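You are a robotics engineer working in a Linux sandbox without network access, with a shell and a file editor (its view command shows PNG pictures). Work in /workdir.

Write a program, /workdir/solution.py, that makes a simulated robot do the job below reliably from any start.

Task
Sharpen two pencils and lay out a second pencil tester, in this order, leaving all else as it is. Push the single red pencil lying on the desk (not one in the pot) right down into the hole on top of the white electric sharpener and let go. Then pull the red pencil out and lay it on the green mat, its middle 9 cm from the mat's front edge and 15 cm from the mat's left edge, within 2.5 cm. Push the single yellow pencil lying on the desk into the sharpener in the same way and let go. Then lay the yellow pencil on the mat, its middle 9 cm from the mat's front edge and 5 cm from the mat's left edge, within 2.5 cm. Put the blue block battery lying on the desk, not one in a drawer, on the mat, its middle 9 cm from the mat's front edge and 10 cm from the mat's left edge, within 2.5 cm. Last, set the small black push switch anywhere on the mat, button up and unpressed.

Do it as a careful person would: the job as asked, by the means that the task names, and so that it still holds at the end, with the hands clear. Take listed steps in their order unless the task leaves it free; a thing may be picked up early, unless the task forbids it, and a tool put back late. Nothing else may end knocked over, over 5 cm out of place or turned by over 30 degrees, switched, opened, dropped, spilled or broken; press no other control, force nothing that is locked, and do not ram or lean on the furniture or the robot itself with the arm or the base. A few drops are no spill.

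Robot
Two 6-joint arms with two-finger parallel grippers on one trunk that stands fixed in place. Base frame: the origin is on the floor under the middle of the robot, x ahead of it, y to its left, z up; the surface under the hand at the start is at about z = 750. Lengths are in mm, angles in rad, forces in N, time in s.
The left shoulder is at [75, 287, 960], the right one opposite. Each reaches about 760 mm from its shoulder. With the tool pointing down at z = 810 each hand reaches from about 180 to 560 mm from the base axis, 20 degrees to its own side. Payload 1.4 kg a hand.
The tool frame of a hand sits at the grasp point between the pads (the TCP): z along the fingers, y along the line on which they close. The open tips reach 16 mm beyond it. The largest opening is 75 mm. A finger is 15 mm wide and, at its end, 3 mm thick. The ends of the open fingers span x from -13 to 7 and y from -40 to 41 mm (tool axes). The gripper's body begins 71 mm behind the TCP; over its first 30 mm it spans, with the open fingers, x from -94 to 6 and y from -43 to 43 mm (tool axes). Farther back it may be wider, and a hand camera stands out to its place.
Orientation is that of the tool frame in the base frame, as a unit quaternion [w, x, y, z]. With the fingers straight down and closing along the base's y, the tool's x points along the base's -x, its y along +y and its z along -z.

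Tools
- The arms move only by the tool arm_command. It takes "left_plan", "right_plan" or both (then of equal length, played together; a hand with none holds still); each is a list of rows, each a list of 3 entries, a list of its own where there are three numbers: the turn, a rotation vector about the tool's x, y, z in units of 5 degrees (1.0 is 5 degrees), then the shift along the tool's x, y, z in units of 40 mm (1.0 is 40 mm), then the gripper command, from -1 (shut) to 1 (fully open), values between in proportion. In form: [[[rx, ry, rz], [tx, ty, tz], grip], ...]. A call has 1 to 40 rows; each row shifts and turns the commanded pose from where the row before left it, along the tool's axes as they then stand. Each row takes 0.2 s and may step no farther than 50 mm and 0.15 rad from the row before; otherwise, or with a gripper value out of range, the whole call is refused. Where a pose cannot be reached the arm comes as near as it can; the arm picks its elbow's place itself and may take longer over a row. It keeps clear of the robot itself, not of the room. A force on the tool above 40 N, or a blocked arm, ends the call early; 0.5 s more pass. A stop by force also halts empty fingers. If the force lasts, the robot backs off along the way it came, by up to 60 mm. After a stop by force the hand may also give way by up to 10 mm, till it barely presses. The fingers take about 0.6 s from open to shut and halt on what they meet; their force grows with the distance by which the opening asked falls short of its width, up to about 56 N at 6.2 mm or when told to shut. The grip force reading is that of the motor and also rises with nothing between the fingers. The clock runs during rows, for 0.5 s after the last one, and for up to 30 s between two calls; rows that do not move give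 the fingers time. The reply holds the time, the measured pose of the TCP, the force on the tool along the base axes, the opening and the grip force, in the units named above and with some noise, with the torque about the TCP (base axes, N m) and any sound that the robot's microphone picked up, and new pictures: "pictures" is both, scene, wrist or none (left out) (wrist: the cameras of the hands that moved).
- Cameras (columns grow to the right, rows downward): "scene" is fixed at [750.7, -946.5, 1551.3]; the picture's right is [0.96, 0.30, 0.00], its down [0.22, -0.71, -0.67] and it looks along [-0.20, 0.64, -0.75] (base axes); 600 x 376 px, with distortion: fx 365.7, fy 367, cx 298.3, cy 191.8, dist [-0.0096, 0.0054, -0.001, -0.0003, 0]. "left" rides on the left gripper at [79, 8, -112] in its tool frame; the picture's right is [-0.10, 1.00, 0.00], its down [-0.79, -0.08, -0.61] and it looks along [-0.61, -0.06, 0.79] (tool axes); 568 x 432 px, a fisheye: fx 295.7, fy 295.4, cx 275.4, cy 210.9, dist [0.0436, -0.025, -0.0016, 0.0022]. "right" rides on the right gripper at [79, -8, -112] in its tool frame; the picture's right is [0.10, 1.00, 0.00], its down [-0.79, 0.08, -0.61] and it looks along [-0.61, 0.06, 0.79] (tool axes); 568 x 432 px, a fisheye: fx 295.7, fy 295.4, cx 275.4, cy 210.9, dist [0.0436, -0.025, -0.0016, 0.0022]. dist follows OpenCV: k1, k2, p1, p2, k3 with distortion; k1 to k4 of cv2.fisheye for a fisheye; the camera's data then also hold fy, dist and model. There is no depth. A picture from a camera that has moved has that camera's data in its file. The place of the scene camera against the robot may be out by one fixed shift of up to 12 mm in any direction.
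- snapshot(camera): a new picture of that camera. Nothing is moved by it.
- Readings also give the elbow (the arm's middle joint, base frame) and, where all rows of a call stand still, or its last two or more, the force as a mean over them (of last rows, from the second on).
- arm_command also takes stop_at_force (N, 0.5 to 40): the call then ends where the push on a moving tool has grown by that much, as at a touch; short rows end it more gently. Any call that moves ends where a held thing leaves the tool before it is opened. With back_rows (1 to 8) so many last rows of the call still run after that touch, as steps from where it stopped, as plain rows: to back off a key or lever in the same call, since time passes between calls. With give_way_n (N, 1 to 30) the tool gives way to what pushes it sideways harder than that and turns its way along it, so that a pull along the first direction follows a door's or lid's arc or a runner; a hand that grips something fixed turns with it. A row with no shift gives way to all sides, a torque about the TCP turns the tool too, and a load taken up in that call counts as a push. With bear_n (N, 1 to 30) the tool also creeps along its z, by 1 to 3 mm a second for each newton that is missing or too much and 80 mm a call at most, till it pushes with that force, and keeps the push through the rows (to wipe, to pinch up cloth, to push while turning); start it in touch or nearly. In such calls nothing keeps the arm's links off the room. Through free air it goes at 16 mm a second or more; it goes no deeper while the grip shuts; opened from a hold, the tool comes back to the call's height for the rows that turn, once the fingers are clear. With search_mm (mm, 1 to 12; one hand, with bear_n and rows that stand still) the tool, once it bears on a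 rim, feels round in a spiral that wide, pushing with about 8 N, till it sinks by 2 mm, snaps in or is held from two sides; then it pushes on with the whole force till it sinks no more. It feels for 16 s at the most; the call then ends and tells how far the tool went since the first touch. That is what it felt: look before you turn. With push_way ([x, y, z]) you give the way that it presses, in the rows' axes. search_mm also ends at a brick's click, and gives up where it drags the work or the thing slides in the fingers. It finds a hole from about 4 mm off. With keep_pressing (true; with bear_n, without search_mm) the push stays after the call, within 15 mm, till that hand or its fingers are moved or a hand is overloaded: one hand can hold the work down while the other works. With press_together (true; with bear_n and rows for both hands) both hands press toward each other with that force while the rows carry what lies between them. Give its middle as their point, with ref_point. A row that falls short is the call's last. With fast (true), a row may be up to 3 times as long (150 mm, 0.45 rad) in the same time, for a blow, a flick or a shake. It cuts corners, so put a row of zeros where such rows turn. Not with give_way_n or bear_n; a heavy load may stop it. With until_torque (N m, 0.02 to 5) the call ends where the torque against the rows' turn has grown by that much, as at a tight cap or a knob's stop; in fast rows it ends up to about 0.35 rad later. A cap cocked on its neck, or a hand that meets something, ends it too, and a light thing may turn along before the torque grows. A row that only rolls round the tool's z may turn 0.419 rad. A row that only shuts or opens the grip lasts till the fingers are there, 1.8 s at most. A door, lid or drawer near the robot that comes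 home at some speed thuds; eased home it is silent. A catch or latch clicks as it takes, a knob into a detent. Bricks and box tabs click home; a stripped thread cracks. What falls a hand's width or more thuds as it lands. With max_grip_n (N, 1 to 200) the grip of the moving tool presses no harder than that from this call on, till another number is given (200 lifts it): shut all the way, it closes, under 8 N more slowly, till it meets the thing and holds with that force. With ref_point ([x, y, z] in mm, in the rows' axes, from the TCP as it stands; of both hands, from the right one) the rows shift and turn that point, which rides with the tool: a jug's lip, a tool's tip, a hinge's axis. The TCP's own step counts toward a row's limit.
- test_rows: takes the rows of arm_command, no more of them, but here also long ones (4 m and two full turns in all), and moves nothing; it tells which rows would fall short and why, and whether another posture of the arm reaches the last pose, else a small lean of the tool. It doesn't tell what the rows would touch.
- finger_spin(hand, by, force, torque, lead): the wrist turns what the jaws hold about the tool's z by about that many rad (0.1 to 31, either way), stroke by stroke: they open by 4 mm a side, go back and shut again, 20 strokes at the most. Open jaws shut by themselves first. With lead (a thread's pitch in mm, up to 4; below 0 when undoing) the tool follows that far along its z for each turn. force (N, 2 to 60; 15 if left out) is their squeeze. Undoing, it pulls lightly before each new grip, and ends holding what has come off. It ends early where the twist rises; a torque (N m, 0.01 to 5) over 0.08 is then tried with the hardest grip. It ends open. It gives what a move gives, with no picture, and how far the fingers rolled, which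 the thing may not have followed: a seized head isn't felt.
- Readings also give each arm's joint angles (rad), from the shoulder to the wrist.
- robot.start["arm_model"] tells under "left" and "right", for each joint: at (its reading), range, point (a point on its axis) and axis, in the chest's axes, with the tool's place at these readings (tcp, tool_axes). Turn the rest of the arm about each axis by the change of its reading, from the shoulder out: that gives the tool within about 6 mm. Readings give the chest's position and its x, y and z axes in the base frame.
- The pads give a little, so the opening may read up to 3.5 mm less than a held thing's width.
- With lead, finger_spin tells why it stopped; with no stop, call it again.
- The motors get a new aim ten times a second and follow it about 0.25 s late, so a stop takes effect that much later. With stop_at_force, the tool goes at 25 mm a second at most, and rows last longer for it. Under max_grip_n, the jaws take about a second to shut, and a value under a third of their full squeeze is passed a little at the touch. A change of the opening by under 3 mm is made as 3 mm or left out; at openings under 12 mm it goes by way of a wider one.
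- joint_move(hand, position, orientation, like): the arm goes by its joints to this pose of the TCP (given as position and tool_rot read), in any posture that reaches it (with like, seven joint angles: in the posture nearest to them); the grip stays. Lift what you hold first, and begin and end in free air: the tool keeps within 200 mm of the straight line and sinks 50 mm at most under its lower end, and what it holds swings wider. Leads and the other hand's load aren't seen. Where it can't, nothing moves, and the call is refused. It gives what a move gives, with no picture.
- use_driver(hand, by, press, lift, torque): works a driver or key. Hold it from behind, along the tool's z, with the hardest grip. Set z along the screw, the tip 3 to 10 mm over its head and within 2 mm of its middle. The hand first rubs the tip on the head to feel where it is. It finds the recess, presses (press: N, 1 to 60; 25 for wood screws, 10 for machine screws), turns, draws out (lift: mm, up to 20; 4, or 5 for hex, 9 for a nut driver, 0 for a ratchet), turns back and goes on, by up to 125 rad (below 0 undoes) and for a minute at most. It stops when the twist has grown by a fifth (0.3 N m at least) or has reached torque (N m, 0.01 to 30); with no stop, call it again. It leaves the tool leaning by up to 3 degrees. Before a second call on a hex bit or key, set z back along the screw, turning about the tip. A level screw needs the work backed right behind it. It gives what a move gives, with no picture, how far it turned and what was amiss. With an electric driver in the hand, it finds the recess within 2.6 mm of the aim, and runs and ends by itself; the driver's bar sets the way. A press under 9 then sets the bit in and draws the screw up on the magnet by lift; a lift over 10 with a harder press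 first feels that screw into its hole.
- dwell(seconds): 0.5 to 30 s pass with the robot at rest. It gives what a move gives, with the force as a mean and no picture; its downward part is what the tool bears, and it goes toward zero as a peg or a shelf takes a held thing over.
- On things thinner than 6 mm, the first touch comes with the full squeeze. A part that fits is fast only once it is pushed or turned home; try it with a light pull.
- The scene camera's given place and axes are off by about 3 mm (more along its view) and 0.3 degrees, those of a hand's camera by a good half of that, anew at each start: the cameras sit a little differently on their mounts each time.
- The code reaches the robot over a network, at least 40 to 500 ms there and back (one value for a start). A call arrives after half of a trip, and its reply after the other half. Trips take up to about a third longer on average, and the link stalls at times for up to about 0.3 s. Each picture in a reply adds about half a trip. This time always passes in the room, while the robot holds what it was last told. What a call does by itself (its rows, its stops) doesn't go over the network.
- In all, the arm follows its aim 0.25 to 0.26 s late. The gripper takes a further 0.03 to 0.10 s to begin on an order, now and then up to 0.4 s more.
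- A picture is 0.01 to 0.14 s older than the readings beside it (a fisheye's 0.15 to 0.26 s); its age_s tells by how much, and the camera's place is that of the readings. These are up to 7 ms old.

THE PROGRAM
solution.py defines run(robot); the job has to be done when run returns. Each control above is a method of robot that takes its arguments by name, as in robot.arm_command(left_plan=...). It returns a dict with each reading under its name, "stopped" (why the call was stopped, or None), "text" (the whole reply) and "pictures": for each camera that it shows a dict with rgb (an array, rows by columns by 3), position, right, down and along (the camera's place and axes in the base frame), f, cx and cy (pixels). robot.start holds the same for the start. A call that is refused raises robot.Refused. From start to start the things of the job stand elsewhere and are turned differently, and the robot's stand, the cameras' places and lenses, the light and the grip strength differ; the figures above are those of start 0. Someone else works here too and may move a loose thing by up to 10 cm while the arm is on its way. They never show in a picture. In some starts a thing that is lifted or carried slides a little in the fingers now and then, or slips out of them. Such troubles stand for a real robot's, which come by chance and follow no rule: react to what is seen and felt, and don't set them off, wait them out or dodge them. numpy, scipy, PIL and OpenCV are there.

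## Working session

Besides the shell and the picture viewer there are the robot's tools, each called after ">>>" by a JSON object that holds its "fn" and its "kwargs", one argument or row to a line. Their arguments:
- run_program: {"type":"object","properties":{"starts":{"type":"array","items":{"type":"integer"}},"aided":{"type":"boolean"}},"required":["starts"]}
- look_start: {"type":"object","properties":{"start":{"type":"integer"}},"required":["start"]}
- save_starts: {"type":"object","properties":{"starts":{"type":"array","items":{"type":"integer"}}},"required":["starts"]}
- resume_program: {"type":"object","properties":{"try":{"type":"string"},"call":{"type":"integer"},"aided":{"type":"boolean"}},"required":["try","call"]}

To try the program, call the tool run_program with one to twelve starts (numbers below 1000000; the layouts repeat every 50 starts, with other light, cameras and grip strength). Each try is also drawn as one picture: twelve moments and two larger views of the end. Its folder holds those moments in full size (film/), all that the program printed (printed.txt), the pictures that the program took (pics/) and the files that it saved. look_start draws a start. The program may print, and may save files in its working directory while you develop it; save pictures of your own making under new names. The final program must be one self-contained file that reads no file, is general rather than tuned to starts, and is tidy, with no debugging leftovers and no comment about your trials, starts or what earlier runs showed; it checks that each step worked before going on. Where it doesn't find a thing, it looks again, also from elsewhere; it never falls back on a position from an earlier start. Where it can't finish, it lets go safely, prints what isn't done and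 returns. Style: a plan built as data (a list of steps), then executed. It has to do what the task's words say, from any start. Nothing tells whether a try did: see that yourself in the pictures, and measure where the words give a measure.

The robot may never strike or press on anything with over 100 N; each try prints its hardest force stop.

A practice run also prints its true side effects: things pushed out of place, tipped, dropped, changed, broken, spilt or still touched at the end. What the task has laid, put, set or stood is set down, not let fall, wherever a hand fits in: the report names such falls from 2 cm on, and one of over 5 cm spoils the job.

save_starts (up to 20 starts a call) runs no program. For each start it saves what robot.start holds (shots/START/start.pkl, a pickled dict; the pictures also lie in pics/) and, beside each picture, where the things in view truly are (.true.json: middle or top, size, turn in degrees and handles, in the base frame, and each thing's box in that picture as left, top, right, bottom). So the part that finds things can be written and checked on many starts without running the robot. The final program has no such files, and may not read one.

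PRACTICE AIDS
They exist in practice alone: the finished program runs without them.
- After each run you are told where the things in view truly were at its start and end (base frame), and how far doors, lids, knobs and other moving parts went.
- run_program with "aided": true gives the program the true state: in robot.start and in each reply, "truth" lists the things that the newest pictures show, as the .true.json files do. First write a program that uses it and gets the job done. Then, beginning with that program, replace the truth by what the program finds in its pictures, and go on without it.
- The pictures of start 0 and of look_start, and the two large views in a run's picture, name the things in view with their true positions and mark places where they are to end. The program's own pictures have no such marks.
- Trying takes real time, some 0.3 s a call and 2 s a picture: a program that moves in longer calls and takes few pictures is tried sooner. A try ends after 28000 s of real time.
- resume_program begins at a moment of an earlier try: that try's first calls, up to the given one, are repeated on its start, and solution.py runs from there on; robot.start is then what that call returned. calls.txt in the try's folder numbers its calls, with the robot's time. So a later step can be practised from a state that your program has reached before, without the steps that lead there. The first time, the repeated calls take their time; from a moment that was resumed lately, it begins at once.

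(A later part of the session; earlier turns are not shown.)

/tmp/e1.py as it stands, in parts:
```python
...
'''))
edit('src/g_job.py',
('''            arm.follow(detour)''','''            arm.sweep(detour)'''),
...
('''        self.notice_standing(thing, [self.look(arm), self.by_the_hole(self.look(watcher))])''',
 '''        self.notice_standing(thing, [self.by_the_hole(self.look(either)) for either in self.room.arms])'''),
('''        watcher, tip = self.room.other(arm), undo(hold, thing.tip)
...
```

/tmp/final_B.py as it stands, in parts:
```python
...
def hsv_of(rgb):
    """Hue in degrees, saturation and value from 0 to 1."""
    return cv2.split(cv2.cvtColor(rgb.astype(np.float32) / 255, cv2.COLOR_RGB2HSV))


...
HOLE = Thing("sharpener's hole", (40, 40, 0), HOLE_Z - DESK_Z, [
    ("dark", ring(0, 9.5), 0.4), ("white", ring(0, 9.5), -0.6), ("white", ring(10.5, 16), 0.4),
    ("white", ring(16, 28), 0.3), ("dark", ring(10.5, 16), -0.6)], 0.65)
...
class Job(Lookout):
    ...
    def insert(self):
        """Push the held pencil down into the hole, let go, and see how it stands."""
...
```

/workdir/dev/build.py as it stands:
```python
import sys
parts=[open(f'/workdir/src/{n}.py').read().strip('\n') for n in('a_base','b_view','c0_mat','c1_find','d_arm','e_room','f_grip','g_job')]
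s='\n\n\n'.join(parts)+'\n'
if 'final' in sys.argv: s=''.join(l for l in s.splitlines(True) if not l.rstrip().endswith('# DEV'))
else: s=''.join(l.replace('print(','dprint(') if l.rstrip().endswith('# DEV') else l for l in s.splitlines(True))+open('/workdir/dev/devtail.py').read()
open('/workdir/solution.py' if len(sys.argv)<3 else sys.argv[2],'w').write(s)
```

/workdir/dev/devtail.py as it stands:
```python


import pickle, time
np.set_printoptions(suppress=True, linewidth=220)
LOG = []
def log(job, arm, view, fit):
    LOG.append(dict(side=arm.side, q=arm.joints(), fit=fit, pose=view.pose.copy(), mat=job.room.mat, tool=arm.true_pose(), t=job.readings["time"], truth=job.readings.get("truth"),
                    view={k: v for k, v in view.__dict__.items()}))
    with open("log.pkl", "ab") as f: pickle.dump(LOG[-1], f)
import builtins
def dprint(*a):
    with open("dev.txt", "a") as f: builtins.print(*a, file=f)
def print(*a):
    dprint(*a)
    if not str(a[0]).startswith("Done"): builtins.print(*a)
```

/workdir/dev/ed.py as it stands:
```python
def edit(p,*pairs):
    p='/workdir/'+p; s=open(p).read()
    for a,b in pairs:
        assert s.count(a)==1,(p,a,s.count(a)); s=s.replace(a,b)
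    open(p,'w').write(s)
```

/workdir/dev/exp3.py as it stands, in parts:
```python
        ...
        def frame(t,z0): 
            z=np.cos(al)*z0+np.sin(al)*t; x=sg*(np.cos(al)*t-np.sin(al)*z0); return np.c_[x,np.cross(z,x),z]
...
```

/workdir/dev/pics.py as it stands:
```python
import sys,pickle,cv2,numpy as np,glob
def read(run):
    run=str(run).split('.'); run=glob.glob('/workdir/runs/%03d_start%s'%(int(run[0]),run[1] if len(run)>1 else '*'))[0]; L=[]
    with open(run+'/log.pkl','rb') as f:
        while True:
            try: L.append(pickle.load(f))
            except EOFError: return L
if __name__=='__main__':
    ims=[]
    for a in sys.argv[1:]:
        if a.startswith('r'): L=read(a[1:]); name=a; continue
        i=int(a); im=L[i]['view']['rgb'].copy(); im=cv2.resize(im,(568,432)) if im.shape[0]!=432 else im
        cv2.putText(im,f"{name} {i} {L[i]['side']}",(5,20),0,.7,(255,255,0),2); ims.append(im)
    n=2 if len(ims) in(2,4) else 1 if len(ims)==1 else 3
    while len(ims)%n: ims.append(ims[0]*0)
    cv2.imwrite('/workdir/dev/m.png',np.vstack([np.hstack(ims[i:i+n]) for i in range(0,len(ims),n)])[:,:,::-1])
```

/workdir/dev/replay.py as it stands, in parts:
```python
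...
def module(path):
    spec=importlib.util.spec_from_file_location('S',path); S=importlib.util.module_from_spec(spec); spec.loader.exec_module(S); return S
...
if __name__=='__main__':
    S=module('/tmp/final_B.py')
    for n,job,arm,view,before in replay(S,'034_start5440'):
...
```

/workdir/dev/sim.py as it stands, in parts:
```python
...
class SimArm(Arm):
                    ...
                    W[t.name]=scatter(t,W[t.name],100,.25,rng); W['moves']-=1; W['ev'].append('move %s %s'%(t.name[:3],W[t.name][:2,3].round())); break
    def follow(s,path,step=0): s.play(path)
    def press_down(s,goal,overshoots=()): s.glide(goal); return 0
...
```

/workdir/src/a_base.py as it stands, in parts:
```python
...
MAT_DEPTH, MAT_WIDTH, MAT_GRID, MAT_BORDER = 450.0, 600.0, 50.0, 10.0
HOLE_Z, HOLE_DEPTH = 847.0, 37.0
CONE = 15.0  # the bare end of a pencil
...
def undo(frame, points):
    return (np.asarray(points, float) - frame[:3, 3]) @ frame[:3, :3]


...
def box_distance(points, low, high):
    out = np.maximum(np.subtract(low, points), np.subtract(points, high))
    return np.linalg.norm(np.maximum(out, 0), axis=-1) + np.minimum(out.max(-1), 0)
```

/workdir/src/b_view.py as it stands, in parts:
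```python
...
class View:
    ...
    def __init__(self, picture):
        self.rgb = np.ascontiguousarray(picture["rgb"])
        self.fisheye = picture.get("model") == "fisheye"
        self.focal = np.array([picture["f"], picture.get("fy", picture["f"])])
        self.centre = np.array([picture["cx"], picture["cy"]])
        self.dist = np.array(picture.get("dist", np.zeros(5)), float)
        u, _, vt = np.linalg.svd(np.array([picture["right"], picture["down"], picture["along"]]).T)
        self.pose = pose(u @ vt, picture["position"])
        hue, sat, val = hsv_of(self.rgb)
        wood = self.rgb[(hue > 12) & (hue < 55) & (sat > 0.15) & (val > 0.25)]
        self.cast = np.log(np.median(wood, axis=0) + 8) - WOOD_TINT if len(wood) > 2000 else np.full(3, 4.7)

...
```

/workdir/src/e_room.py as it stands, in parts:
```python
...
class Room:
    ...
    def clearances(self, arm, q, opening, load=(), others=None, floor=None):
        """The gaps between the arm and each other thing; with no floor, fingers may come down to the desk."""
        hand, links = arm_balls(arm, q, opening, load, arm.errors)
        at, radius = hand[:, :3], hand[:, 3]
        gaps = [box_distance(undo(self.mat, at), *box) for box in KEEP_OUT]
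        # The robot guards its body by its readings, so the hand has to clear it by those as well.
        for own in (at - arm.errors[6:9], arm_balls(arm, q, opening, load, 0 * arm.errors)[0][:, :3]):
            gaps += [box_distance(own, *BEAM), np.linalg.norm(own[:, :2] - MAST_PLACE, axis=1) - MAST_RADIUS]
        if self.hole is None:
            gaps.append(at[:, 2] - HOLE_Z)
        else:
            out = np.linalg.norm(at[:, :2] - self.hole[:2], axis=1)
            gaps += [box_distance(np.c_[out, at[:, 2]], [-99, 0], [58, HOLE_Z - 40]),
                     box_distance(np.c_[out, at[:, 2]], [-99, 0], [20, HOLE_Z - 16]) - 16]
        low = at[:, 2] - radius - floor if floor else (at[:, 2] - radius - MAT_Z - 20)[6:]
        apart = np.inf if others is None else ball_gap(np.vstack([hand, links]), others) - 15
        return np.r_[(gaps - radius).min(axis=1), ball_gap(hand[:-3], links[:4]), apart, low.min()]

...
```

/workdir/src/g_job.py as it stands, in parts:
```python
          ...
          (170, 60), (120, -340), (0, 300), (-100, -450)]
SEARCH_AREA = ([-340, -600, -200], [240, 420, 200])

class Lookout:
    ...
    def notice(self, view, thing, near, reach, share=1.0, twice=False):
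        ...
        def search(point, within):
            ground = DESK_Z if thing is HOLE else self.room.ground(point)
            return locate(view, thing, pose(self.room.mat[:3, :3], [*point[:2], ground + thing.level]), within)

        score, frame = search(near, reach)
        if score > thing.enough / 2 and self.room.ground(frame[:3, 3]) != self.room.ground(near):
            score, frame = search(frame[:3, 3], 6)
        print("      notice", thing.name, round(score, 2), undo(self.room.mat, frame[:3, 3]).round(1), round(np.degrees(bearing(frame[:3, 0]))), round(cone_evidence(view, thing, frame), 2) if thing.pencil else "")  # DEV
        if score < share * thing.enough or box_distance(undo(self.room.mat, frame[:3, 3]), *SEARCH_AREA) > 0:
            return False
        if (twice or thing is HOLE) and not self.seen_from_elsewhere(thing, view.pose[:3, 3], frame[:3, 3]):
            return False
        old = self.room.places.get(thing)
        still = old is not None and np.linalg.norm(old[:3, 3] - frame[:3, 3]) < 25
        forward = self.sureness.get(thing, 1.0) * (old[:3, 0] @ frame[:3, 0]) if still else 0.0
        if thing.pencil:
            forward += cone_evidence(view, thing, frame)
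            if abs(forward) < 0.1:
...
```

```bash
cd /workdir; sed -i 's/^    def follow(s,path,step=0): s.play(path)/&\n    def sweep(s,path): s.play(path)/' dev/sim.py; (python3 dev/sim.py 1 0 0 > dev/sim.txt 2>&1 &); sleep 20; cut -c1-300 dev/sim.txt | head -5; python3 dev/build.py; cat dev/summ.py | head -30
```

```text
import sys,glob,re; sys.path.insert(0,'/workdir/dev')
import pics,numpy as np
for d in sorted(glob.glob('/workdir/runs/%03d_*'%int(sys.argv[1]))):
    if len(sys.argv)>2 and d.split('start')[1] not in sys.argv[2:]: continue
    print('==',d.split('/')[-1]); o=[]; lines=open(d+'/dev.txt').read().split('\n'); L=pics.read(sys.argv[1]+'.'+d.split('start')[1]); last=0
    for i,l in enumerate(lines):
        w=l.split()
        if not w: continue
        num=lambda s:[float(x) for x in re.findall(r'-?\d+\.?\d*',s)]
        if w[0]=='look': last=int(w[1])
        if w[0]=='grip': n=num(l[l.index('cost'):]); o.append('%s%+.0f/%+.0f'%(re.search('left|right',l)[0][0],np.sign(n[4]),np.degrees(np.arcsin(n[1]))))
        elif w[0]=='press' and not lines[i+1].split()[:1]==['press']: n=num(l); o.append('p%d(%.0f,%.0f,%.1f;%.0fN)'%(n[0],n[1],n[2],n[3],n[6]))
        elif w[0]=='shut': o.append('w'+w[1])
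        elif w[0]=='near': o.append('near'+str(num(l)[3:]))
        elif w[:2]==['in','hand']: o.append('hand'+str([round(x) for x in num(l)]))
        elif w[:2]==['in','13']: o.append('in%.0f'%num(l)[3])
        elif w[0]=='standing':
            T=L[last]['truth'] or []
            o.append('stand%s true%s'%(num(l)[2:3],[(t['foot_top_z'][0],t['tilt']) for t in T if t['name']=='blunt pencil' and t['centre'][2]>800]))
        elif w[0]=='Trouble:' or w[0]=='heard': o.append('!!'+l.strip()[:90])
        elif w[0]=='Done:':
            if o: print('  ',last,' '.join(o))
            o=[]
    if o: print('  ',last,' '.join(o))
```

>>> {"fn": "run_program", "kwargs": {
  "starts": [5440,5709,5204,5605],
  "aided": true
}}

```text
start 5440: the program ran to its end; ended at 383 s after 194 calls; force stops 0; side effects: none; picture: runs/045_start5440/film.png
truly, at the start (base frame, mm): blunt pencil middle [349.0, -54.0, 753.0], turned 0.0 degrees; sharpener hole top [490.0, 120.0, 810.0], turned -90.0 degrees; craft mat middle [666.0, -350.0, 751.0], turned -90.0 degrees; blunt pencil middle [332.0, 24.0, 753.0], turned 180.0 degrees; block battery middle [374.0, -150.0, 759.0], turned -90.0 degrees; push switch middle [206.0, -204.0, 753.0], turned -114.0 degrees; electric pencil sharpener middle [490.0, 120.0, 798.0], turned -90.0 degrees; shavings drawer middle [475.0, 120.0, 764.0], slid to 0.0 (shut 0.0, open 48.0); beech block middle [403.0, 261.0, 754.0], turned -103.0 degrees; acrylic bar middle [437.0, 244.0, 752.0], turned -88.0 degrees; steel bar middle [471.0, 268.0, 752.0], turned -96.0 degrees; glued pencil middle [627.0, -268.0, 762.0], turned 9.0 degrees; copper strip middle [505.0, 250.0, 751.0], turned -81.0 degrees; glued pencil middle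 [631.0, -302.0, 762.0], turned 9.0 degrees; taped battery middle [644.0, -282.0, 762.0], turned -81.0 degrees; release card middle [501.0, -530.0, 753.0], turned -87.0 degrees
truly, at the end (base frame, mm): blunt pencil middle [531.0, -193.0, 756.0], turned 0.0 degrees; sharpener hole top [490.0, 120.0, 810.0], turned -90.0 degrees; craft mat middle [666.0, -350.0, 751.0], turned -90.0 degrees; blunt pencil middle [522.0, -95.0, 756.0], turned 0.0 degrees; block battery middle [532.0, -148.0, 762.0], turned -90.0 degrees; push switch middle [481.0, -227.0, 756.0], turned -179.0 degrees; tester button middle [267.0, 500.0, 777.0], slid to -0.0 (shut 0.0, open 2.0); finished pencil tester middle [272.0, 500.0, 762.0], turned -90.0 degrees; beech block middle [403.0, 261.0, 754.0], turned -103.0 degrees; glass test dish middle [445.0, 370.0, 765.0], turned -90.0 degrees; water beaker middle [440.0, 475.0, 796.0], turned -90.0 degrees; acrylic bar middle [437.0, 244.0, 752.0], turned -88.0 degrees; steel bar middle [471.0, 268.0, 752.0], turned -96.0 degrees; copper strip middle [505.0, 250.0, 751.0], turned -81.0 degrees; roll of clear tape middle [420.0, 565.0, 759.0], turned -90.0 degrees; electric pencil sharpener middle [490.0, 120.0, 798.0], turned -90.0 degrees
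truly, parts that move: shavings drawer slides from 0 (shut) to 48 (open) mm: 0 at the start, 0 to 0 on the way, 0 at the end; push switch button slides from 0 (shut) to 2 (open) mm: -0 at the start, -0 to -0 on the way, -0 at the end; tester button slides from 0 (shut) to 2 (open) mm: -0 at the start, -0 to -0 on the way, -0 at the end; top right parts cabinet drawer slides from 0 (shut) to 125 (open) mm: 0 at the start, 0 to 0 on the way, 0 at the end; sharpener power switch turns from -10 (shut) to 10 (open) degrees: 10 at the start, 10 to 10 on the way, 10 at the end; middle right parts cabinet drawer slides from 0 (shut) to 125 (open) mm: 0 at the start, 0 to 0 on the way, 0 at the end

start 5709: the program ran to its end; ended at 563 s after 246 calls; force stops 0; side effects: none; picture: runs/045_start5709/film.png
truly, at the start (base frame, mm): blunt pencil middle [302.0, 218.0, 753.0], turned 45.0 degrees; sharpener hole top [262.0, 502.0, 810.0], turned -45.0 degrees; craft mat middle [718.0, 294.0, 751.0], turned -45.0 degrees; blunt pencil middle [251.0, 282.0, 753.0], turned -135.0 degrees; block battery middle [371.0, 229.0, 759.0], turned -45.0 degrees; push switch middle [223.0, 60.0, 753.0], turned -9.0 degrees; electric pencil sharpener middle [262.0, 502.0, 798.0], turned -45.0 degrees; shavings drawer middle [251.0, 491.0, 764.0], slid to 0.0 (shut 0.0, open 48.0); acrylic bar middle [136.0, 552.0, 752.0], turned -43.0 degrees; beech block middle [100.0, 540.0, 754.0], turned -58.0 degrees; steel bar middle [144.0, 593.0, 752.0], turned -51.0 degrees; copper strip middle [180.0, 605.0, 751.0], turned -36.0 degrees; sharpener cord middle [375.0, 626.0, 763.0]; block battery middle [470.0, 590.0, 774.0], turned -60.0 degrees; brass wool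 tin middle [774.0, -110.0, 766.0], turned -45.0 degrees; glass test dish middle [53.0, 647.0, 765.0], turned -45.0 degrees
truly, at the end (base frame, mm): blunt pencil middle [518.0, 304.0, 756.0], turned 45.0 degrees; sharpener hole top [262.0, 502.0, 810.0], turned -45.0 degrees; craft mat middle [718.0, 294.0, 751.0], turned -45.0 degrees; blunt pencil middle [453.0, 371.0, 756.0], turned 45.0 degrees; block battery middle [483.0, 340.0, 762.0], turned -45.0 degrees; push switch middle [519.0, 236.0, 756.0], turned 90.0 degrees; electric pencil sharpener middle [262.0, 502.0, 798.0], turned -45.0 degrees; shavings drawer middle [251.0, 491.0, 764.0], slid to 0.0 (shut 0.0, open 48.0); acrylic bar middle [136.0, 552.0, 752.0], turned -43.0 degrees; beech block middle [100.0, 540.0, 754.0], turned -58.0 degrees; copper strip middle [180.0, 605.0, 751.0], turned -36.0 degrees; steel bar middle [144.0, 593.0, 752.0], turned -51.0 degrees; push switch button middle [519.0, 236.0, 762.0], slid to -0.0 (shut 0.0, open 2.0); sharpener cord middle [375.0, 626.0, 763.0]; block battery middle [470.0, 590.0, 774.0], turned -60.0 degrees; glass test dish middle [53.0, 647.0, 765.0], turned -45.0 degrees
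truly, parts that move: shavings drawer slides from 0 (shut) to 48 (open) mm: 0 at the start, 0 to 0 on the way, 0 at the end; push switch button slides from 0 (shut) to 2 (open) mm: -0 at the start, -0 to -0 on the way, -0 at the end; sharpener power switch turns from -10 (shut) to 10 (open) degrees: 10 at the start, 10 to 10 on the way, 10 at the end; top right parts cabinet drawer slides from 0 (shut) to 125 (open) mm: 0 at the start, 0 to 0 on the way, 0 at the end; middle right parts cabinet drawer slides from 0 (shut) to 125 (open) mm: 0 at the start, 0 to 0 on the way, 0 at the end; bottom right parts cabinet drawer slides from 0 (shut) to 125 (open) mm: 0 at the start, 0 to 0 on the way, 0 at the end; lamp button slides from 0 (shut) to 3 (open) mm: -0 at the start, -0 to -0 on the way, -0 at the end
Trouble: the right hand gets no view of the sharpener
Trouble: the right hand gets no view of the sharpener
Trouble: the right hand gets no view of the sharpener
Trouble: the red pencil has to be taken anew
Trouble: the sharpener's hole is not where it was
Trouble: the yellow pencil does not show over the sharpener
Trouble: the yellow pencil does not show over the sharpener
Trouble: the yellow pencil does not show over the sharpener
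Trouble: the yellow pencil has to be taken anew

start 5204: the program ran to its end; ended at 367 s after 202 calls; force stops 0; side effects: none; picture: runs/045_start5204/film.png
truly, at the start (base frame, mm): blunt pencil middle [398.0, -110.0, 753.0], turned 0.0 degrees; sharpener hole top [540.0, 120.0, 810.0], turned -90.0 degrees; craft mat middle [716.0, -350.0, 751.0], turned -90.0 degrees; blunt pencil middle [391.0, -79.0, 753.0], turned -180.0 degrees; block battery middle [424.0, -150.0, 759.0], turned -90.0 degrees; push switch middle [286.0, -215.0, 753.0], turned -44.0 degrees; electric pencil sharpener middle [540.0, 120.0, 798.0], turned -90.0 degrees; shavings drawer middle [525.0, 120.0, 764.0], slid to 0.0 (shut 0.0, open 48.0); beech block middle [453.0, 261.0, 754.0], turned -103.0 degrees; acrylic bar middle [487.0, 244.0, 752.0], turned -88.0 degrees; steel bar middle [521.0, 268.0, 752.0], turned -96.0 degrees; glued pencil middle [677.0, -267.0, 762.0], turned 9.0 degrees; glued pencil middle [681.0, -302.0, 762.0], turned 9.0 degrees; release card middle [551.0, -530.0, 753.0], turned -87.0 degrees; copper strip middle [555.0, 250.0, 751.0], turned -81.0 degrees; taped battery middle [694.0, -282.0, 762.0], turned -81.0 degrees
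truly, at the end (base frame, mm): blunt pencil middle [579.0, -197.0, 756.0], turned -180.0 degrees; sharpener hole top [540.0, 120.0, 810.0], turned -90.0 degrees; craft mat middle [716.0, -350.0, 751.0], turned -90.0 degrees; blunt pencil middle [581.0, -104.0, 756.0], turned 0.0 degrees; block battery middle [587.0, -147.0, 762.0], turned -90.0 degrees; push switch middle [526.0, -249.0, 756.0], turned 0.0 degrees; finished pencil tester middle [322.0, 500.0, 762.0], turned -90.0 degrees; beech block middle [453.0, 261.0, 754.0], turned -103.0 degrees; glass test dish middle [495.0, 370.0, 765.0], turned -90.0 degrees; water beaker middle [490.0, 475.0, 796.0], turned -90.0 degrees; acrylic bar middle [487.0, 244.0, 752.0], turned -88.0 degrees; steel bar middle [521.0, 268.0, 752.0], turned -96.0 degrees; roll of clear tape middle [470.0, 565.0, 759.0], turned -90.0 degrees; copper strip middle [555.0, 250.0, 751.0], turned -81.0 degrees; electric pencil sharpener middle [540.0, 120.0, 798.0], turned -90.0 degrees; tape strip middle [549.0, -497.0, 754.0], its own corners [[530.0, -487.0, 754.0], [529.0, -506.0, 754.0], [568.0, -507.0, 758.0], [569.0, -488.0, 758.0]], 100% lying open
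truly, parts that move: shavings drawer slides from 0 (shut) to 48 (open) mm: 0 at the start, 0 to 0 on the way, 0 at the end; push switch button slides from 0 (shut) to 2 (open) mm: -0 at the start, -0 to -0 on the way, -0 at the end; sharpener power switch turns from -10 (shut) to 10 (open) degrees: 10 at the start, 10 to 10 on the way, 10 at the end; top right parts cabinet drawer slides from 0 (shut) to 125 (open) mm: 0 at the start, 0 to 0 on the way, 0 at the end; tester button slides from 0 (shut) to 2 (open) mm: -0 at the start, -0 to -0 on the way, -0 at the end; middle right parts cabinet drawer slides from 0 (shut) to 125 (open) mm: 0 at the start, 0 to 0 on the way, 0 at the end
Trouble: the red pencil does not lie where it should

start 5605: the program ran to its end; ended at 340 s after 186 calls; force stops 0; side effects: none; picture: runs/045_start5605/film.png
truly, at the start (base frame, mm): blunt pencil middle [318.0, -58.0, 753.0], turned 0.0 degrees; sharpener hole top [490.0, 170.0, 810.0], turned -90.0 degrees; craft mat middle [666.0, -300.0, 751.0], turned -90.0 degrees; blunt pencil middle [346.0, 4.0, 753.0], turned 180.0 degrees; block battery middle [374.0, -100.0, 759.0], turned -90.0 degrees; push switch middle [240.0, -236.0, 753.0], turned -1.0 degrees; electric pencil sharpener middle [490.0, 170.0, 798.0], turned -90.0 degrees; shavings drawer middle [475.0, 170.0, 764.0], slid to 0.0 (shut 0.0, open 48.0); beech block middle [403.0, 311.0, 754.0], turned -103.0 degrees; acrylic bar middle [437.0, 294.0, 752.0], turned -88.0 degrees; steel bar middle [471.0, 318.0, 752.0], turned -96.0 degrees; copper strip middle [505.0, 300.0, 751.0], turned -81.0 degrees; glued pencil middle [627.0, -218.0, 762.0], turned 9.0 degrees; glued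 pencil middle [631.0, -252.0, 762.0], turned 9.0 degrees; taped battery middle [644.0, -232.0, 762.0], turned -81.0 degrees; glass test dish middle [445.0, 420.0, 765.0], turned -90.0 degrees
truly, at the end (base frame, mm): blunt pencil middle [532.0, -161.0, 756.0], turned -1.0 degrees; sharpener hole top [490.0, 170.0, 810.0], turned -90.0 degrees; craft mat middle [666.0, -300.0, 751.0], turned -90.0 degrees; blunt pencil middle [529.0, -57.0, 756.0], turned -1.0 degrees; block battery middle [535.0, -94.0, 762.0], turned -90.0 degrees; push switch middle [484.0, -200.0, 756.0], turned -46.0 degrees; beech block middle [403.0, 311.0, 754.0], turned -103.0 degrees; acrylic bar middle [437.0, 294.0, 752.0], turned -88.0 degrees; finished pencil tester middle [272.0, 550.0, 762.0], turned -90.0 degrees; glass test dish middle [445.0, 420.0, 765.0], turned -90.0 degrees; steel bar middle [471.0, 318.0, 752.0], turned -96.0 degrees; water beaker middle [440.0, 525.0, 796.0], turned -90.0 degrees; electric pencil sharpener middle [490.0, 170.0, 798.0], turned -90.0 degrees; copper strip middle [505.0, 300.0, 751.0], turned -81.0 degrees; tape strip middle [499.0, -447.0, 754.0], its own corners [[480.0, -437.0, 754.0], [479.0, -456.0, 754.0], [518.0, -457.0, 758.0], [518.0, -438.0, 758.0]], 100% lying open; shavings drawer middle [475.0, 170.0, 764.0], slid to 0.0 (shut 0.0, open 48.0)
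truly, parts that move: shavings drawer slides from 0 (shut) to 48 (open) mm: 0 at the start, 0 to 0 on the way, 0 at the end; push switch button slides from 0 (shut) to 2 (open) mm: -0 at the start, -0 to -0 on the way, -0 at the end; sharpener power switch turns from -10 (shut) to 10 (open) degrees: 10 at the start, 10 to 10 on the way, 10 at the end; top right parts cabinet drawer slides from 0 (shut) to 125 (open) mm: 0 at the start, 0 to 0 on the way, 0 at the end; tester button slides from 0 (shut) to 2 (open) mm: -0 at the start, -0 to -0 on the way, -0 at the end; middle right parts cabinet drawer slides from 0 (shut) to 125 (open) mm: 0 at the start, 0 to 0 on the way, 0 at the end
```

```bash
cd /workdir; grep -h " off " runs/045*/dev.txt | awk '{print $3}' | sort -n | awk '{a[NR]=$1} END{print NR,a[1],a[int(NR/2)],a[int(NR*.95)],a[NR]}'; grep -h "unsettled\|retaken\|own view" runs/045*/dev.txt | cut -c1-100; sed -n '26,200p' runs/045_start5709/dev.txt | grep "Trouble\|grip \|look\|ring\|sight\|where" | cut -c1-170 | sed 's/\[.run.*attempt:[0-9]*.,//' | head -70; cut -c1-250 dev/sim.txt | head
```

```text
153 0.4 3.7 7.1 9.5
      unsettled [-1.8  2.6 -3.6]
      own view [-1.   0.2  0. ] [-0. -0.  0.]
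      own view [-3.3  0.5 -0.1] [ 0.  -1.4 -0.1]
      own view [ 0.6 -0.4  0. ] [ 0.  0. -0.]
      own view [-0.5 -0.1 -0. ] [ 0.  0. -0.]
      own view [-1.2  4.4 -0. ] [ 0.1 -0.5  0. ]
      own view [-0.9  0.6 -0. ] [ 0.  -0.9 -0. ]
      own view [-0.7  0.2 -0. ] [-0. -0.  0.]
      own view [-0.  -0.1 -0. ] [-0.4  0.1 -0. ]
      look 7 left 42 [0.1 2.  1.5] [-0.   0.3  0.3] [0.3 0.3 0.4]
      look 8 left 48 [-2.4 -2.6 -4.6] [ 0.3 -0.2  0.3] [0.2 0.4 0.3]
Done: look over the desk
    grip red pencil left cost 7.01 z [ 0.14  0.   -0.99] x 1.0 along -11.0 [  37.   16.  145.   17.   97. -100.]
      look 9 left 60 no fit
      look 10 left 63 no fit
      look 11 left 78 no fit
Trouble: the right hand gets no view of the sharpener
      where ['attempt:1608', 'sharpen:1558', 'insert:1492', 'hold_over_hole:1460', 'watch_hole:1183'] [[-40.0, 5.0, 145.0, -52.0, 90.0, -2.0], [-10.0, -7.0, 104.0, 83.0, 
      look 12 left 80 no fit
Trouble: the right hand gets no view of the sharpener
      where ['attempt:1608', 'sharpen:1558', 'insert:1492', 'hold_over_hole:1460', 'watch_hole:1183'] [[-40.0, 5.0, 145.0, -53.0, 90.0, -2.0], [-10.0, -7.0, 104.0, 83.0, 
      look 13 left 82 no fit
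Trouble: the right hand gets no view of the sharpener
      where ['attempt:1608', 'sharpen:1558', 'insert:1492', 'hold_over_hole:1460', 'watch_hole:1183'] [[-40.0, 5.0, 145.0, -52.0, 90.0, -2.0], [-10.0, -7.0, 104.0, 83.0, 
      look 14 left 89 [-0.4 -0.7 -0.2] [-0.5  0.   0.2] [0.2 0.1 0.1]
      look 15 left 101 [-0.  -0.8 -0.6] [-0.1  0.   0. ] [0.2 0.2 0.1]
Trouble: the red pencil has to be taken anew
      where ['attempt:1608', 'sharpen:1558', 'insert:1492', 'hold_over_hole:1456', 'target_for_load:1420'] [[2.0, 36.0, 90.0, 57.0, 97.0, -75.0], [-10.0, -7.0, 104.0, 83.
    grip red pencil left cost 6.55 z [ 0.28  0.   -0.96] x 1.0 along -11.0 [  4.  46.  95.  44. 104. -72.]
      look 16 left 112 [ 0.5 -0.5  0.4] [-0.2 -0.  -0.1] [0.2 0.1 0.1]
      look 17 left 115 [-0.  -2.4 -0.1] [-0.1 -0.  -0.2] [0.1 0.1 0.1]
      look 18 left 132 [-0.2 -0.5  0.1] [-0.2 -0.1 -0. ] [2.9 2.9 2.6]
      look 19 right 140 no fit
      ring 0.1 [225.6 147.3  94. ]
Trouble: the sharpener's hole is not where it was
      where ['attempt:1608', 'sharpen:1558', 'insert:1492', 'hold_over_hole:1460', 'watch_hole:1186', 'lose:1163'] [[-40.0, 1.0, 138.0, -34.0, 90.0, -2.0], [67.0, 62.0, 4
      look 20 right 163 [-1.4  1.1 -2.1] [0.1 0.1 0.1] [0.4 0.8 0.4]
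      look 21 right 167 [-0.7  0.  -0. ] [-0.2 -0.   0.2] [0.8 2.1 1.8]
      look 22 left 181 no fit
      look 23 right 190 [-0.3  0.4 -0.7] [-0.  -0.2 -0.1] [2.6 2.9 1.8]
      ring 0.86 [ 49.1 172.2  94. ]
      ring 0.86 [ 49.1 172.2  94. ]
      sight 0.76 [ 2.5 -0.  -0. ]
      sight 0.83 [1. 2. 0.]
      sight 0.76 [ 2.5 -0.  -0. ]
      sight 0.83 [-1. -0. -0.]
      sight 0.75 [ 0.5  0.  -0. ]
      look 24 right 193 [-0.4  0.4 -0.7] [-0.  -0.2 -0.1] [2.6 2.9 1.8]
      ring 0.88 [ 49.5 172.6  94. ]
      sight 0.76 [ 1.5 -0.5 -0. ]
      sight 0.75 [0. 0. 0.]
      look 25 left 210 [ 0.3 -3.5 -1.3] [-0.1  0.1 -0.1] [1.8 2.5 1.5]
      ring 0.11 [ 29.3 172.3  94. ]
      look 26 right 210 [-0.1  0.6 -0.6] [-0.  -0.2 -0.2] [2.6 2.9 1.8]
      ring 0.88 [ 48.8 172.6  94. ]
      sight 0.92 [-2.5 -1.9 -0. ]
      sight 0.72 [-2. -1.  0.]
      sight 0.91 [0.5 0.  0. ]
      sight 0.72 [ 1.5  0.  -0. ]
    grip red pencil left cost 1.97 z [ 0.41  0.   -0.91] x -0.9 along -11.0 [-83.  30. 126.  53.  26.  58.]
      look 27 left 230 [-1.4 -0.1 -1.1] [-0.1  0.  -0.2] [0.6 0.5 0.7]
      ring 0.73 [ 49.5 171.9  94. ]
      sight 0.86 [ 1. -0. -0.]
      sight 0.86 [ 0.5 -0.  -0. ]
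      look 28 left 248 [0.1 1.2 0.5] [0.1 0.1 0.2] [0.1 0.1 0.1]
      look 29 left 260 [ 0.   0.6 -0.4] [0.  0.1 0.1] [0.1 0.1 0.1]
    grip yellow pencil left cost 4.38 z [ 0.14  0.   -0.99] x 1.0 along -37.0 [-12.  25. 132.  30.  85.  31.]
      look 30 left 269 [ 0.4 -0.2 -0.4] [ 0.1 -0.2 -0.1] [0.5 0.4 0.5]
      look 31 left 272 no fit
      look 32 left 285 no fit
      look 33 right 294 [-0.3  0.5 -0.7] [-0.  -0.2 -0.1] [2.6 2.9 1.8]
      ring 0.83 [ 49.1 172.2  94. ]
      ring 0.83 [ 49.1 172.2  94. ]
      sight 0.8 [ 2.5 -0.5 -0. ]
      sight 0.13 [36.  2.  0.]
      sight 0.8 [ 2.5 -0.5 -0. ]
Trouble: the yellow pencil does not show over the sharpener
      where ['attempt:1608', 'sharpen:1558', 'insert:1492', 'hold_over_hole:1466'] [[-80.0, -35.0, 157.0, -9.0, 21.0, -26.0], [74.0, 47.0, 63.0, 14.0, 81.0, -104.0]]
      look 34 left 304 no fit
ok 33 looks 40 27s [] | 1x left arm has no free way
50 of 50
24:0.10/12 33:0.10/13 1:0.11/12 5:0.11/12 13:0.11/12 16:0.11/13 32:0.11/12 37:0.11/12 12:0.13/12 30:0.13/12 31:0.13/12 21:0.14/12 8:0.15/12 26:0.15/12 38:0.15/13 40:0.15/13 2:0.16/12 9:0.16/12 7:0.17/13 11:0.17/12 4:0.18/14 17:0.18/12 28:0.18/12 39:0
```

```bash
cd /workdir; python3 dev/pics.py r45.5709 11 18 19 23 32 33; sed -n '26,400p' runs/045_start5709/dev.txt | grep "Trouble\|grip \|look\|sight\|where" | sed -n '/look 34/,/look 46/p' | sed 's/where.*\[\[/[[/' | cut -c1-130
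```

```text
      look 34 left 304 no fit
      look 35 right 313 [-0.4  0.6 -0.5] [-0.1 -0.2 -0.1] [2.6 2.9 1.8]
      sight 0.8 [ 2. -1. -0.]
      sight 0.2 [53.   2.5  0. ]
      sight 0.8 [ 2. -1. -0.]
Trouble: the yellow pencil does not show over the sharpener
      [[-80.0, -34.0, 157.0, -8.0, 21.0, -26.0], [74.0, 48.0, 63.0, 14.0, 81.0, -104.0]]
      look 36 left 325 no fit
      look 37 right 334 [-0.1  0.6 -1.2] [-0.1 -0.2 -0.1] [2.6 2.9 1.8]
      sight 0.8 [ 1. -2. -0.]
      sight 0.19 [53.   2.4  0. ]
      sight 0.8 [ 1. -2. -0.]
Trouble: the yellow pencil does not show over the sharpener
      [[-80.0, -34.0, 157.0, -8.0, 21.0, -25.0], [75.0, 48.0, 62.0, 14.0, 81.0, -104.0]]
      look 38 left 351 [0.3 0.5 0.3] [-0.1  0.1  0.1] [0.2 0.1 0.1]
      look 39 left 364 [-0.3  0.5 -0.4] [-0.   0.   0.1] [0.2 0.1 0.1]
Trouble: the yellow pencil has to be taken anew
      [[5.0, 38.0, 87.0, 58.0, 97.0, -71.0], [-10.0, -7.0, 104.0, 83.0, 90.0, -10.0]]
    grip yellow pencil left cost 2.99 z [ 0.28  0.   -0.96] x -1.0 along -5.0 [ -9.  40. 101.  41. 105.  95.]
      look 40 left 375 [-0.2 -1.8  0. ] [-0.   0.2 -0.2] [0.1 0.2 0.1]
      look 41 left 378 [-0.2 -1.3  0.5] [ 0.   0.  -0.1] [0.1 0.1 0.1]
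      look 42 left 392 [ 0.6  0.  -0.6] [-0.1  0.2 -0.3] [0.6 0.4 0.8]
      look 43 right 399 [-0.3  1.1 -0.8] [-0.1 -0.3  0.1] [0.5 1.1 1.1]
      sight 0.75 [-1.5  4.   0. ]
      sight 0.78 [-2.5 -1.   0. ]
      sight 0.75 [-1.5  4.   0. ]
      sight 0.8 [ 1. -0. -0.]
      sight 0.76 [-1.  0.  0.]
      look 44 right 406 [-0.7  0.8 -0.6] [ 0.1 -0.2 -0.1] [0.5 1.  1.1]
      sight 0.77 [-0.  -0.5 -0. ]
      sight 0.77 [0. 0. 0.]
      look 45 left 423 [ 0.6 -0.4 -0.5] [-0.1 -0.  -0.4] [0.6 0.6 0.8]
      look 46 right 423 [-0.3  0.5  0.1] [-0.1 -0.   0.1] [0.5 1.1 1.1]
```

View /workdir/dev/m.png

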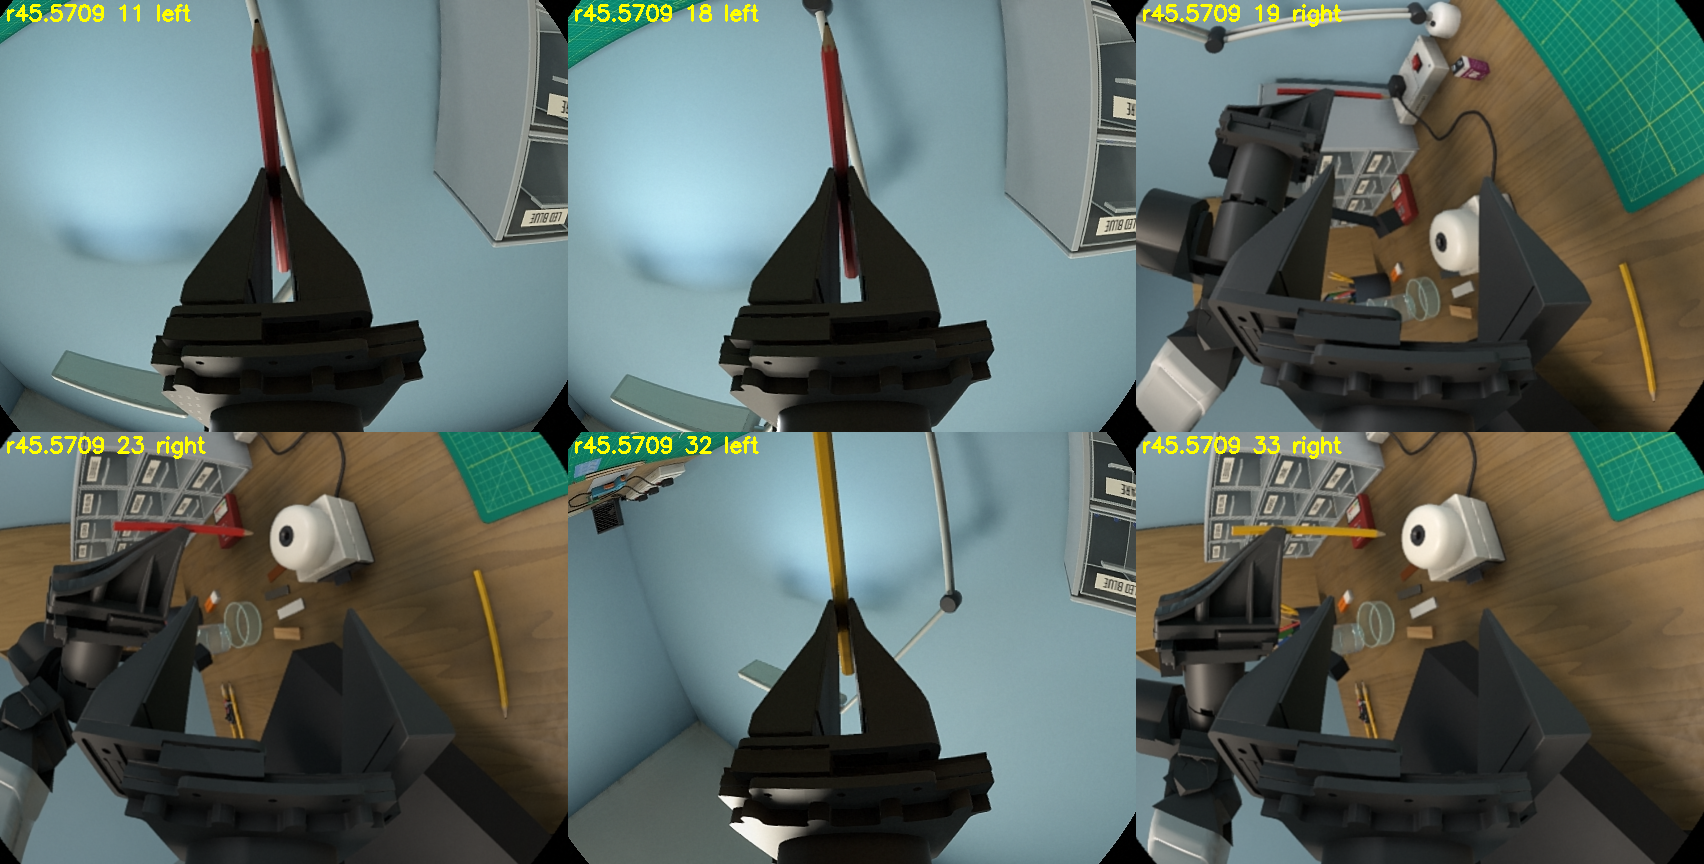

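```bash
cd /workdir; sed -n 1,28p runs/045_start5709/dev.txt | grep -v " off " | cut -c1-130; grep -h "notice sharp" runs/035_start5709/dev.txt runs/0{28,29,33}_start3609/dev.txt | cut -c1-100 | head -24; python3 dev/pics.py r45.5709 4 5 6 7
```

```text
      look 0 left 0 [ -4.3 -18.1  -0. ] [ 0.9 -0.2  1.8] [1.1 0.9 1.6]
      look 1 right 0 no fit
      look 2 right 7 [ -9.8 -14.2 -12.5] [-2.3 -3.2  2.4] [0.3 0.5 0.5]
      look 3 right 14 [-2.6 -2.8 -1. ] [-0.   0.7  0.1] [0.4 0.8 1. ]
      notice red pencil 0.95 [-131.5  -59.5    0.5] 45 0.3
      notice yellow pencil 0.54 [-103.5   25.     0.5] 45 0.0
      notice block battery 0.87 [ -68.5 -103.5   14. ] 45 
      notice push switch 0.6 [-46.5 -95.    0. ] 134 
      notice sharpener's hole 0.72 [236.5  62.   94. ] 45 
      look 4 right 20 [ 0.8 -0.4 -2.3] [-0.3  0.3  0.4] [0.7 1.1 1.1]
      notice yellow pencil 0.75 [-105.    24.     0.5] 45 -0.3
      notice push switch 0.63 [-46.  -96.5   0. ] 136 
      notice sharpener's hole 0.88 [ 52.5 176.   94. ] 45 
      look 5 right 28 [ 1.3  0.4 -0.2] [ 0.  -0.1 -0.2] [0.3 0.4 0.5]
      notice push switch 0.5 [-166.4 -193.7    0. ] 96 
      notice sharpener's hole 0.74 [217.5 122.5  94. ] 45 
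      look 6 left 38 [-1.3  0.1 -2.4] [-0.2  0.   0.2] [0.4 0.3 0.6]
      notice push switch 0.55 [  31.1 -201.1    3. ] 11 
      notice sharpener's hole 0.53 [227. 109.  94.] 45 
      look 7 left 42 [0.1 2.  1.5] [-0.   0.3  0.3] [0.3 0.3 0.4]
      notice sharpener's hole 0.71 [236.  62.  94.] 45 
      notice sharpener's hole 0.92 [ 52.  174.5  94. ] 45 
      notice sharpener's hole 0.75 [217.  121.5  94. ] 45 
      notice sharpener's hole 0.54 [226. 109.  94.] 45 
      notice sharpener's hole 0.76 [225. 127.  94.] 45 
      notice sharpener's hole 0.68 [278.  93.  94.] 45 
      notice sharpener's hole 0.92 [ 50.5 172.   94. ] 45 
      notice sharpener's hole 0.73 [228.  114.5  94. ] 45 
      notice sharpener's hole 0.72 [ 48.5 168.   94. ] 45 
      notice sharpener's hole 0.89 [ 50.5 171.5  94. ] 45 
      notice sharpener's hole 0.73 [225.5 113.   94. ] 45 
      notice sharpener's hole 0.72 [ 48. 168.  94.] 45 
      notice sharpener's hole 0.88 [ 51.  171.5  94. ] 45 
      notice sharpener's hole 0.73 [226.5 114.   94. ] 45 
      notice sharpener's hole 0.72 [ 48.5 168.   94. ] 45 
      notice sharpener's hole 0.88 [ 51.  171.5  94. ] 45 
```

View /workdir/dev/m.png

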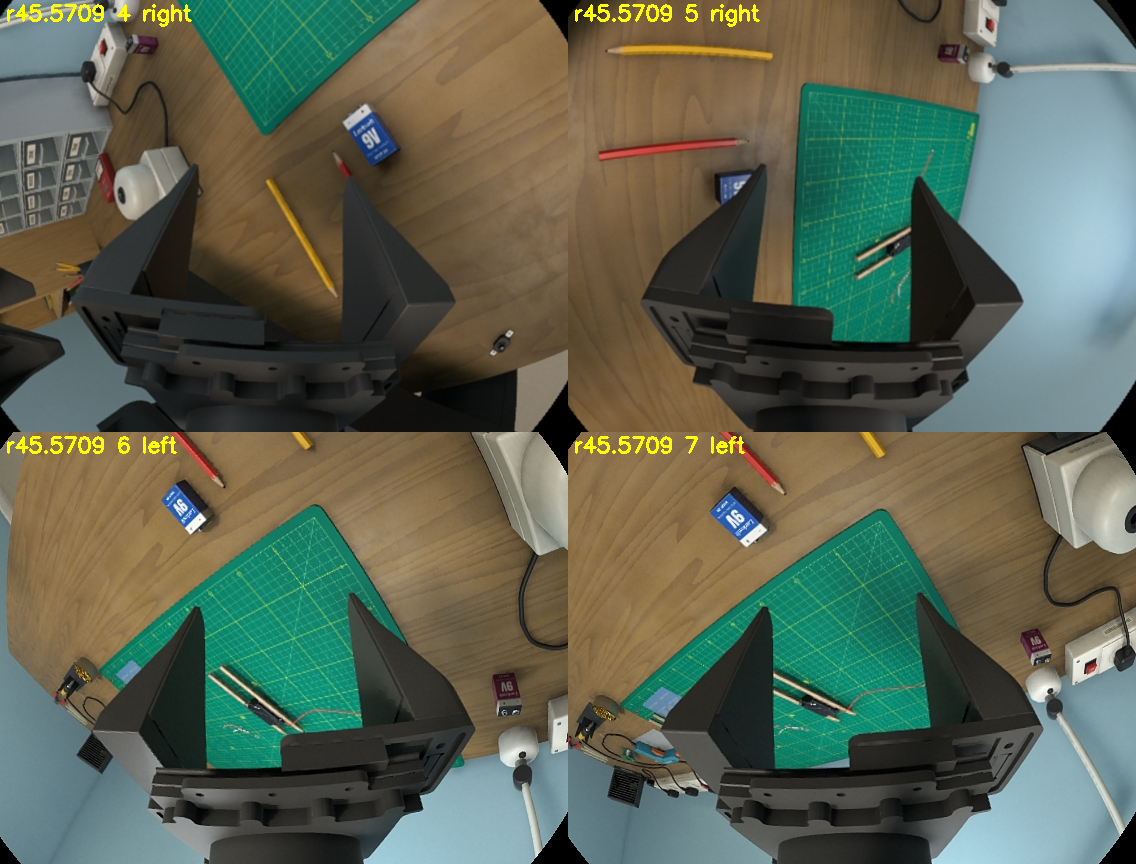

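```bash
cd /workdir; cat runs/0[1-4]*/dev.txt 2>/dev/null | grep "notice sharp" | tr -d '[]' | awk '$4>0.55 {d=sqrt(($5-49)^2+($6-170)^2); if(d>14) print int($5/20)*20, int($6/20)*20, $4; else t[int($4*20)/20]++} END{for(k in t) print "true",k,t[k] > "/tmp/tr.txt"}' | awk '{k=$1" "$2; n[k]++; if($3>m[k])m[k]=$3} END{for(k in n) print k,n[k],m[k]}' | sort -n | tr '\n' ';'; echo; sort /tmp/tr.txt | tr '\n' ';'; cat > dev/t45.py <<'E'
import sys,glob,numpy as np
sys.path.insert(0,'/workdir/dev')
from replay import module
from pics import read
S=module('/tmp/final_B.py')
rows=[]
for d in sorted(glob.glob('/workdir/runs/0[34]*/log.pkl')):
    run=d.split('/')[-2]; L=read(run.replace('_start','.'))
    for side in('left','right'):
        E=[e for e in L if e['side']==side]; n=[];c=[]
        for e in E:
            h,s,v=S.hsv_of(e['view']['rgb']); n.append(((h>12)&(h<55)&(s>.15)&(v>.25)).sum()); c.append(e['view']['cast'])
        n=np.array(n); c=np.array(c)
        if (n>30000).sum()>2:
            ref=np.median(c[n>30000],0)
            for k,x in zip(n,c): dd=x-ref; rows.append((k,dd.mean(),np.linalg.norm(dd-dd.mean())))
R=np.array(rows)
for a,b in((0,2000),(2000,4000),(4000,8000),(8000,15000),(15000,30000),(30000,60000),(60000,1e6)):
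    r=R[(R[:,0]>=a)&(R[:,0]<b)]
    if len(r): print(a,b,len(r),'level',np.percentile(r[:,1],[0,10,50,90,100]).round(2),'tint',np.percentile(r[:,2],[50,90,100]).round(2))
E
python3 dev/t45.py
```

```text
180 140 1 0.61;180 60 1 0.76;200 100 4 0.74;200 120 7 0.75;200 80 1 0.73;220 100 14 0.76;220 120 9 0.76;220 140 1 0.57;220 180 1 0.59;220 200 1 0.58;220 220 1 0.62;220 60 3 0.77;240 100 1 0.57;260 80 2 0.68;280 140 1 0.72;
true 0.55 6;true 0.6 6;true 0.65 8;true 0.7 9;true 0.75 35;true 0.8 77;true 0.85 48;true 0.9 21;true 0.95 1;0 2000 11 level [-0.01 -0.01 -0.   -0.   -0.  ] tint [0.05 0.06 0.06]
4000 8000 8 level [-0.23 -0.21  0.12  0.3   0.31] tint [0.12 0.47 0.47]
8000 15000 7 level [-0.02 -0.02  0.06  0.1   0.16] tint [0.03 0.07 0.08]
15000 30000 35 level [-0.21 -0.09 -0.01  0.08  0.11] tint [0.04 0.08 0.17]
30000 60000 161 level [-0.21 -0.13 -0.04  0.05  0.14] tint [0.01 0.04 0.12]
60000 1000000.0 751 level [-0.22 -0.1   0.01  0.11  0.25] tint [0.01 0.04 0.15]
```

```bash
cd /workdir; cp -r src /tmp/src_C; cp /tmp/src_B/{a_base,e_room,f_grip}.py src/; cp /tmp/src_B/{d_arm,g_job}.py src/; python3 /tmp/e1.py; sed -i 's/for either in self.room.arms/for either in self.arms/' src/g_job.py; cat > /tmp/e3.py <<'E'
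import sys; sys.path.insert(0,'/workdir/dev')
from ed import edit
edit('src/a_base.py',('HOLE_Z, HOLE_DEPTH = 847.0, 37.0','HOLE_Z, HOLE_DEPTH, SHARPENER_RADIUS = 847.0, 37.0, 58.0'))
edit('src/e_room.py',('[58, HOLE_Z - 40]','[SHARPENER_RADIUS, HOLE_Z - 40]'))
edit('src/b_view.py',('if len(wood) > 2000 else','if len(wood) > 12000 else'))
edit('src/g_job.py',('[240, 420, 200]','[230, 420, 200]'),
('''        if score < share * thing.enough or box_distance(undo(self.room.mat, frame[:3, 3]), *SEARCH_AREA) > 0:
''','''        inside = -box_distance(undo(self.room.mat, frame[:3, 3]), *SEARCH_AREA)
        if score < share * thing.enough or inside < (SHARPENER_RADIUS if thing is HOLE else 0):
'''))
E
python3 /tmp/e3.py; for s in 2 3 4 5; do python3 dev/sim.py $s 0 0 9 9 2>&1 | cut -c1-200 | head -1; done; python3 dev/build.py; python3 - <<'E'
import sys,glob,numpy as np
sys.path.insert(0,'/workdir/dev')
from replay import module
from PIL import Image
S=module('/tmp/final_B.py'); T=[]
for f in glob.glob('/workdir/runs/0[23]*/pics/00[3-6]_*.png'):
    rgb=np.array(Image.open(f).convert('RGB')); h,s,v=S.hsv_of(rgb); w=rgb[(h>12)&(h<55)&(s>.15)&(v>.25)]
    if len(w)>30000: c=np.log(np.median(w,0)+8)-S.WOOD_TINT; T.append([c.mean(),c[0]-c[1],c[1]-c[2]])
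print(np.percentile(T,[0,5,50,95,100],axis=0).round(2))
E
```

```text
ok 9 looks 40 17s [] | 
ok 9 looks 41 19s [] | 
ok 9 looks 40 20s [] | 
ok 9 looks 39 18s [] | 
[[ 4.39 -0.07 -0.05]
 [ 4.51 -0.03 -0.02]
 [ 4.73  0.02  0.03]
 [ 4.97  0.05  0.07]
 [ 5.    0.09  0.09]]
```

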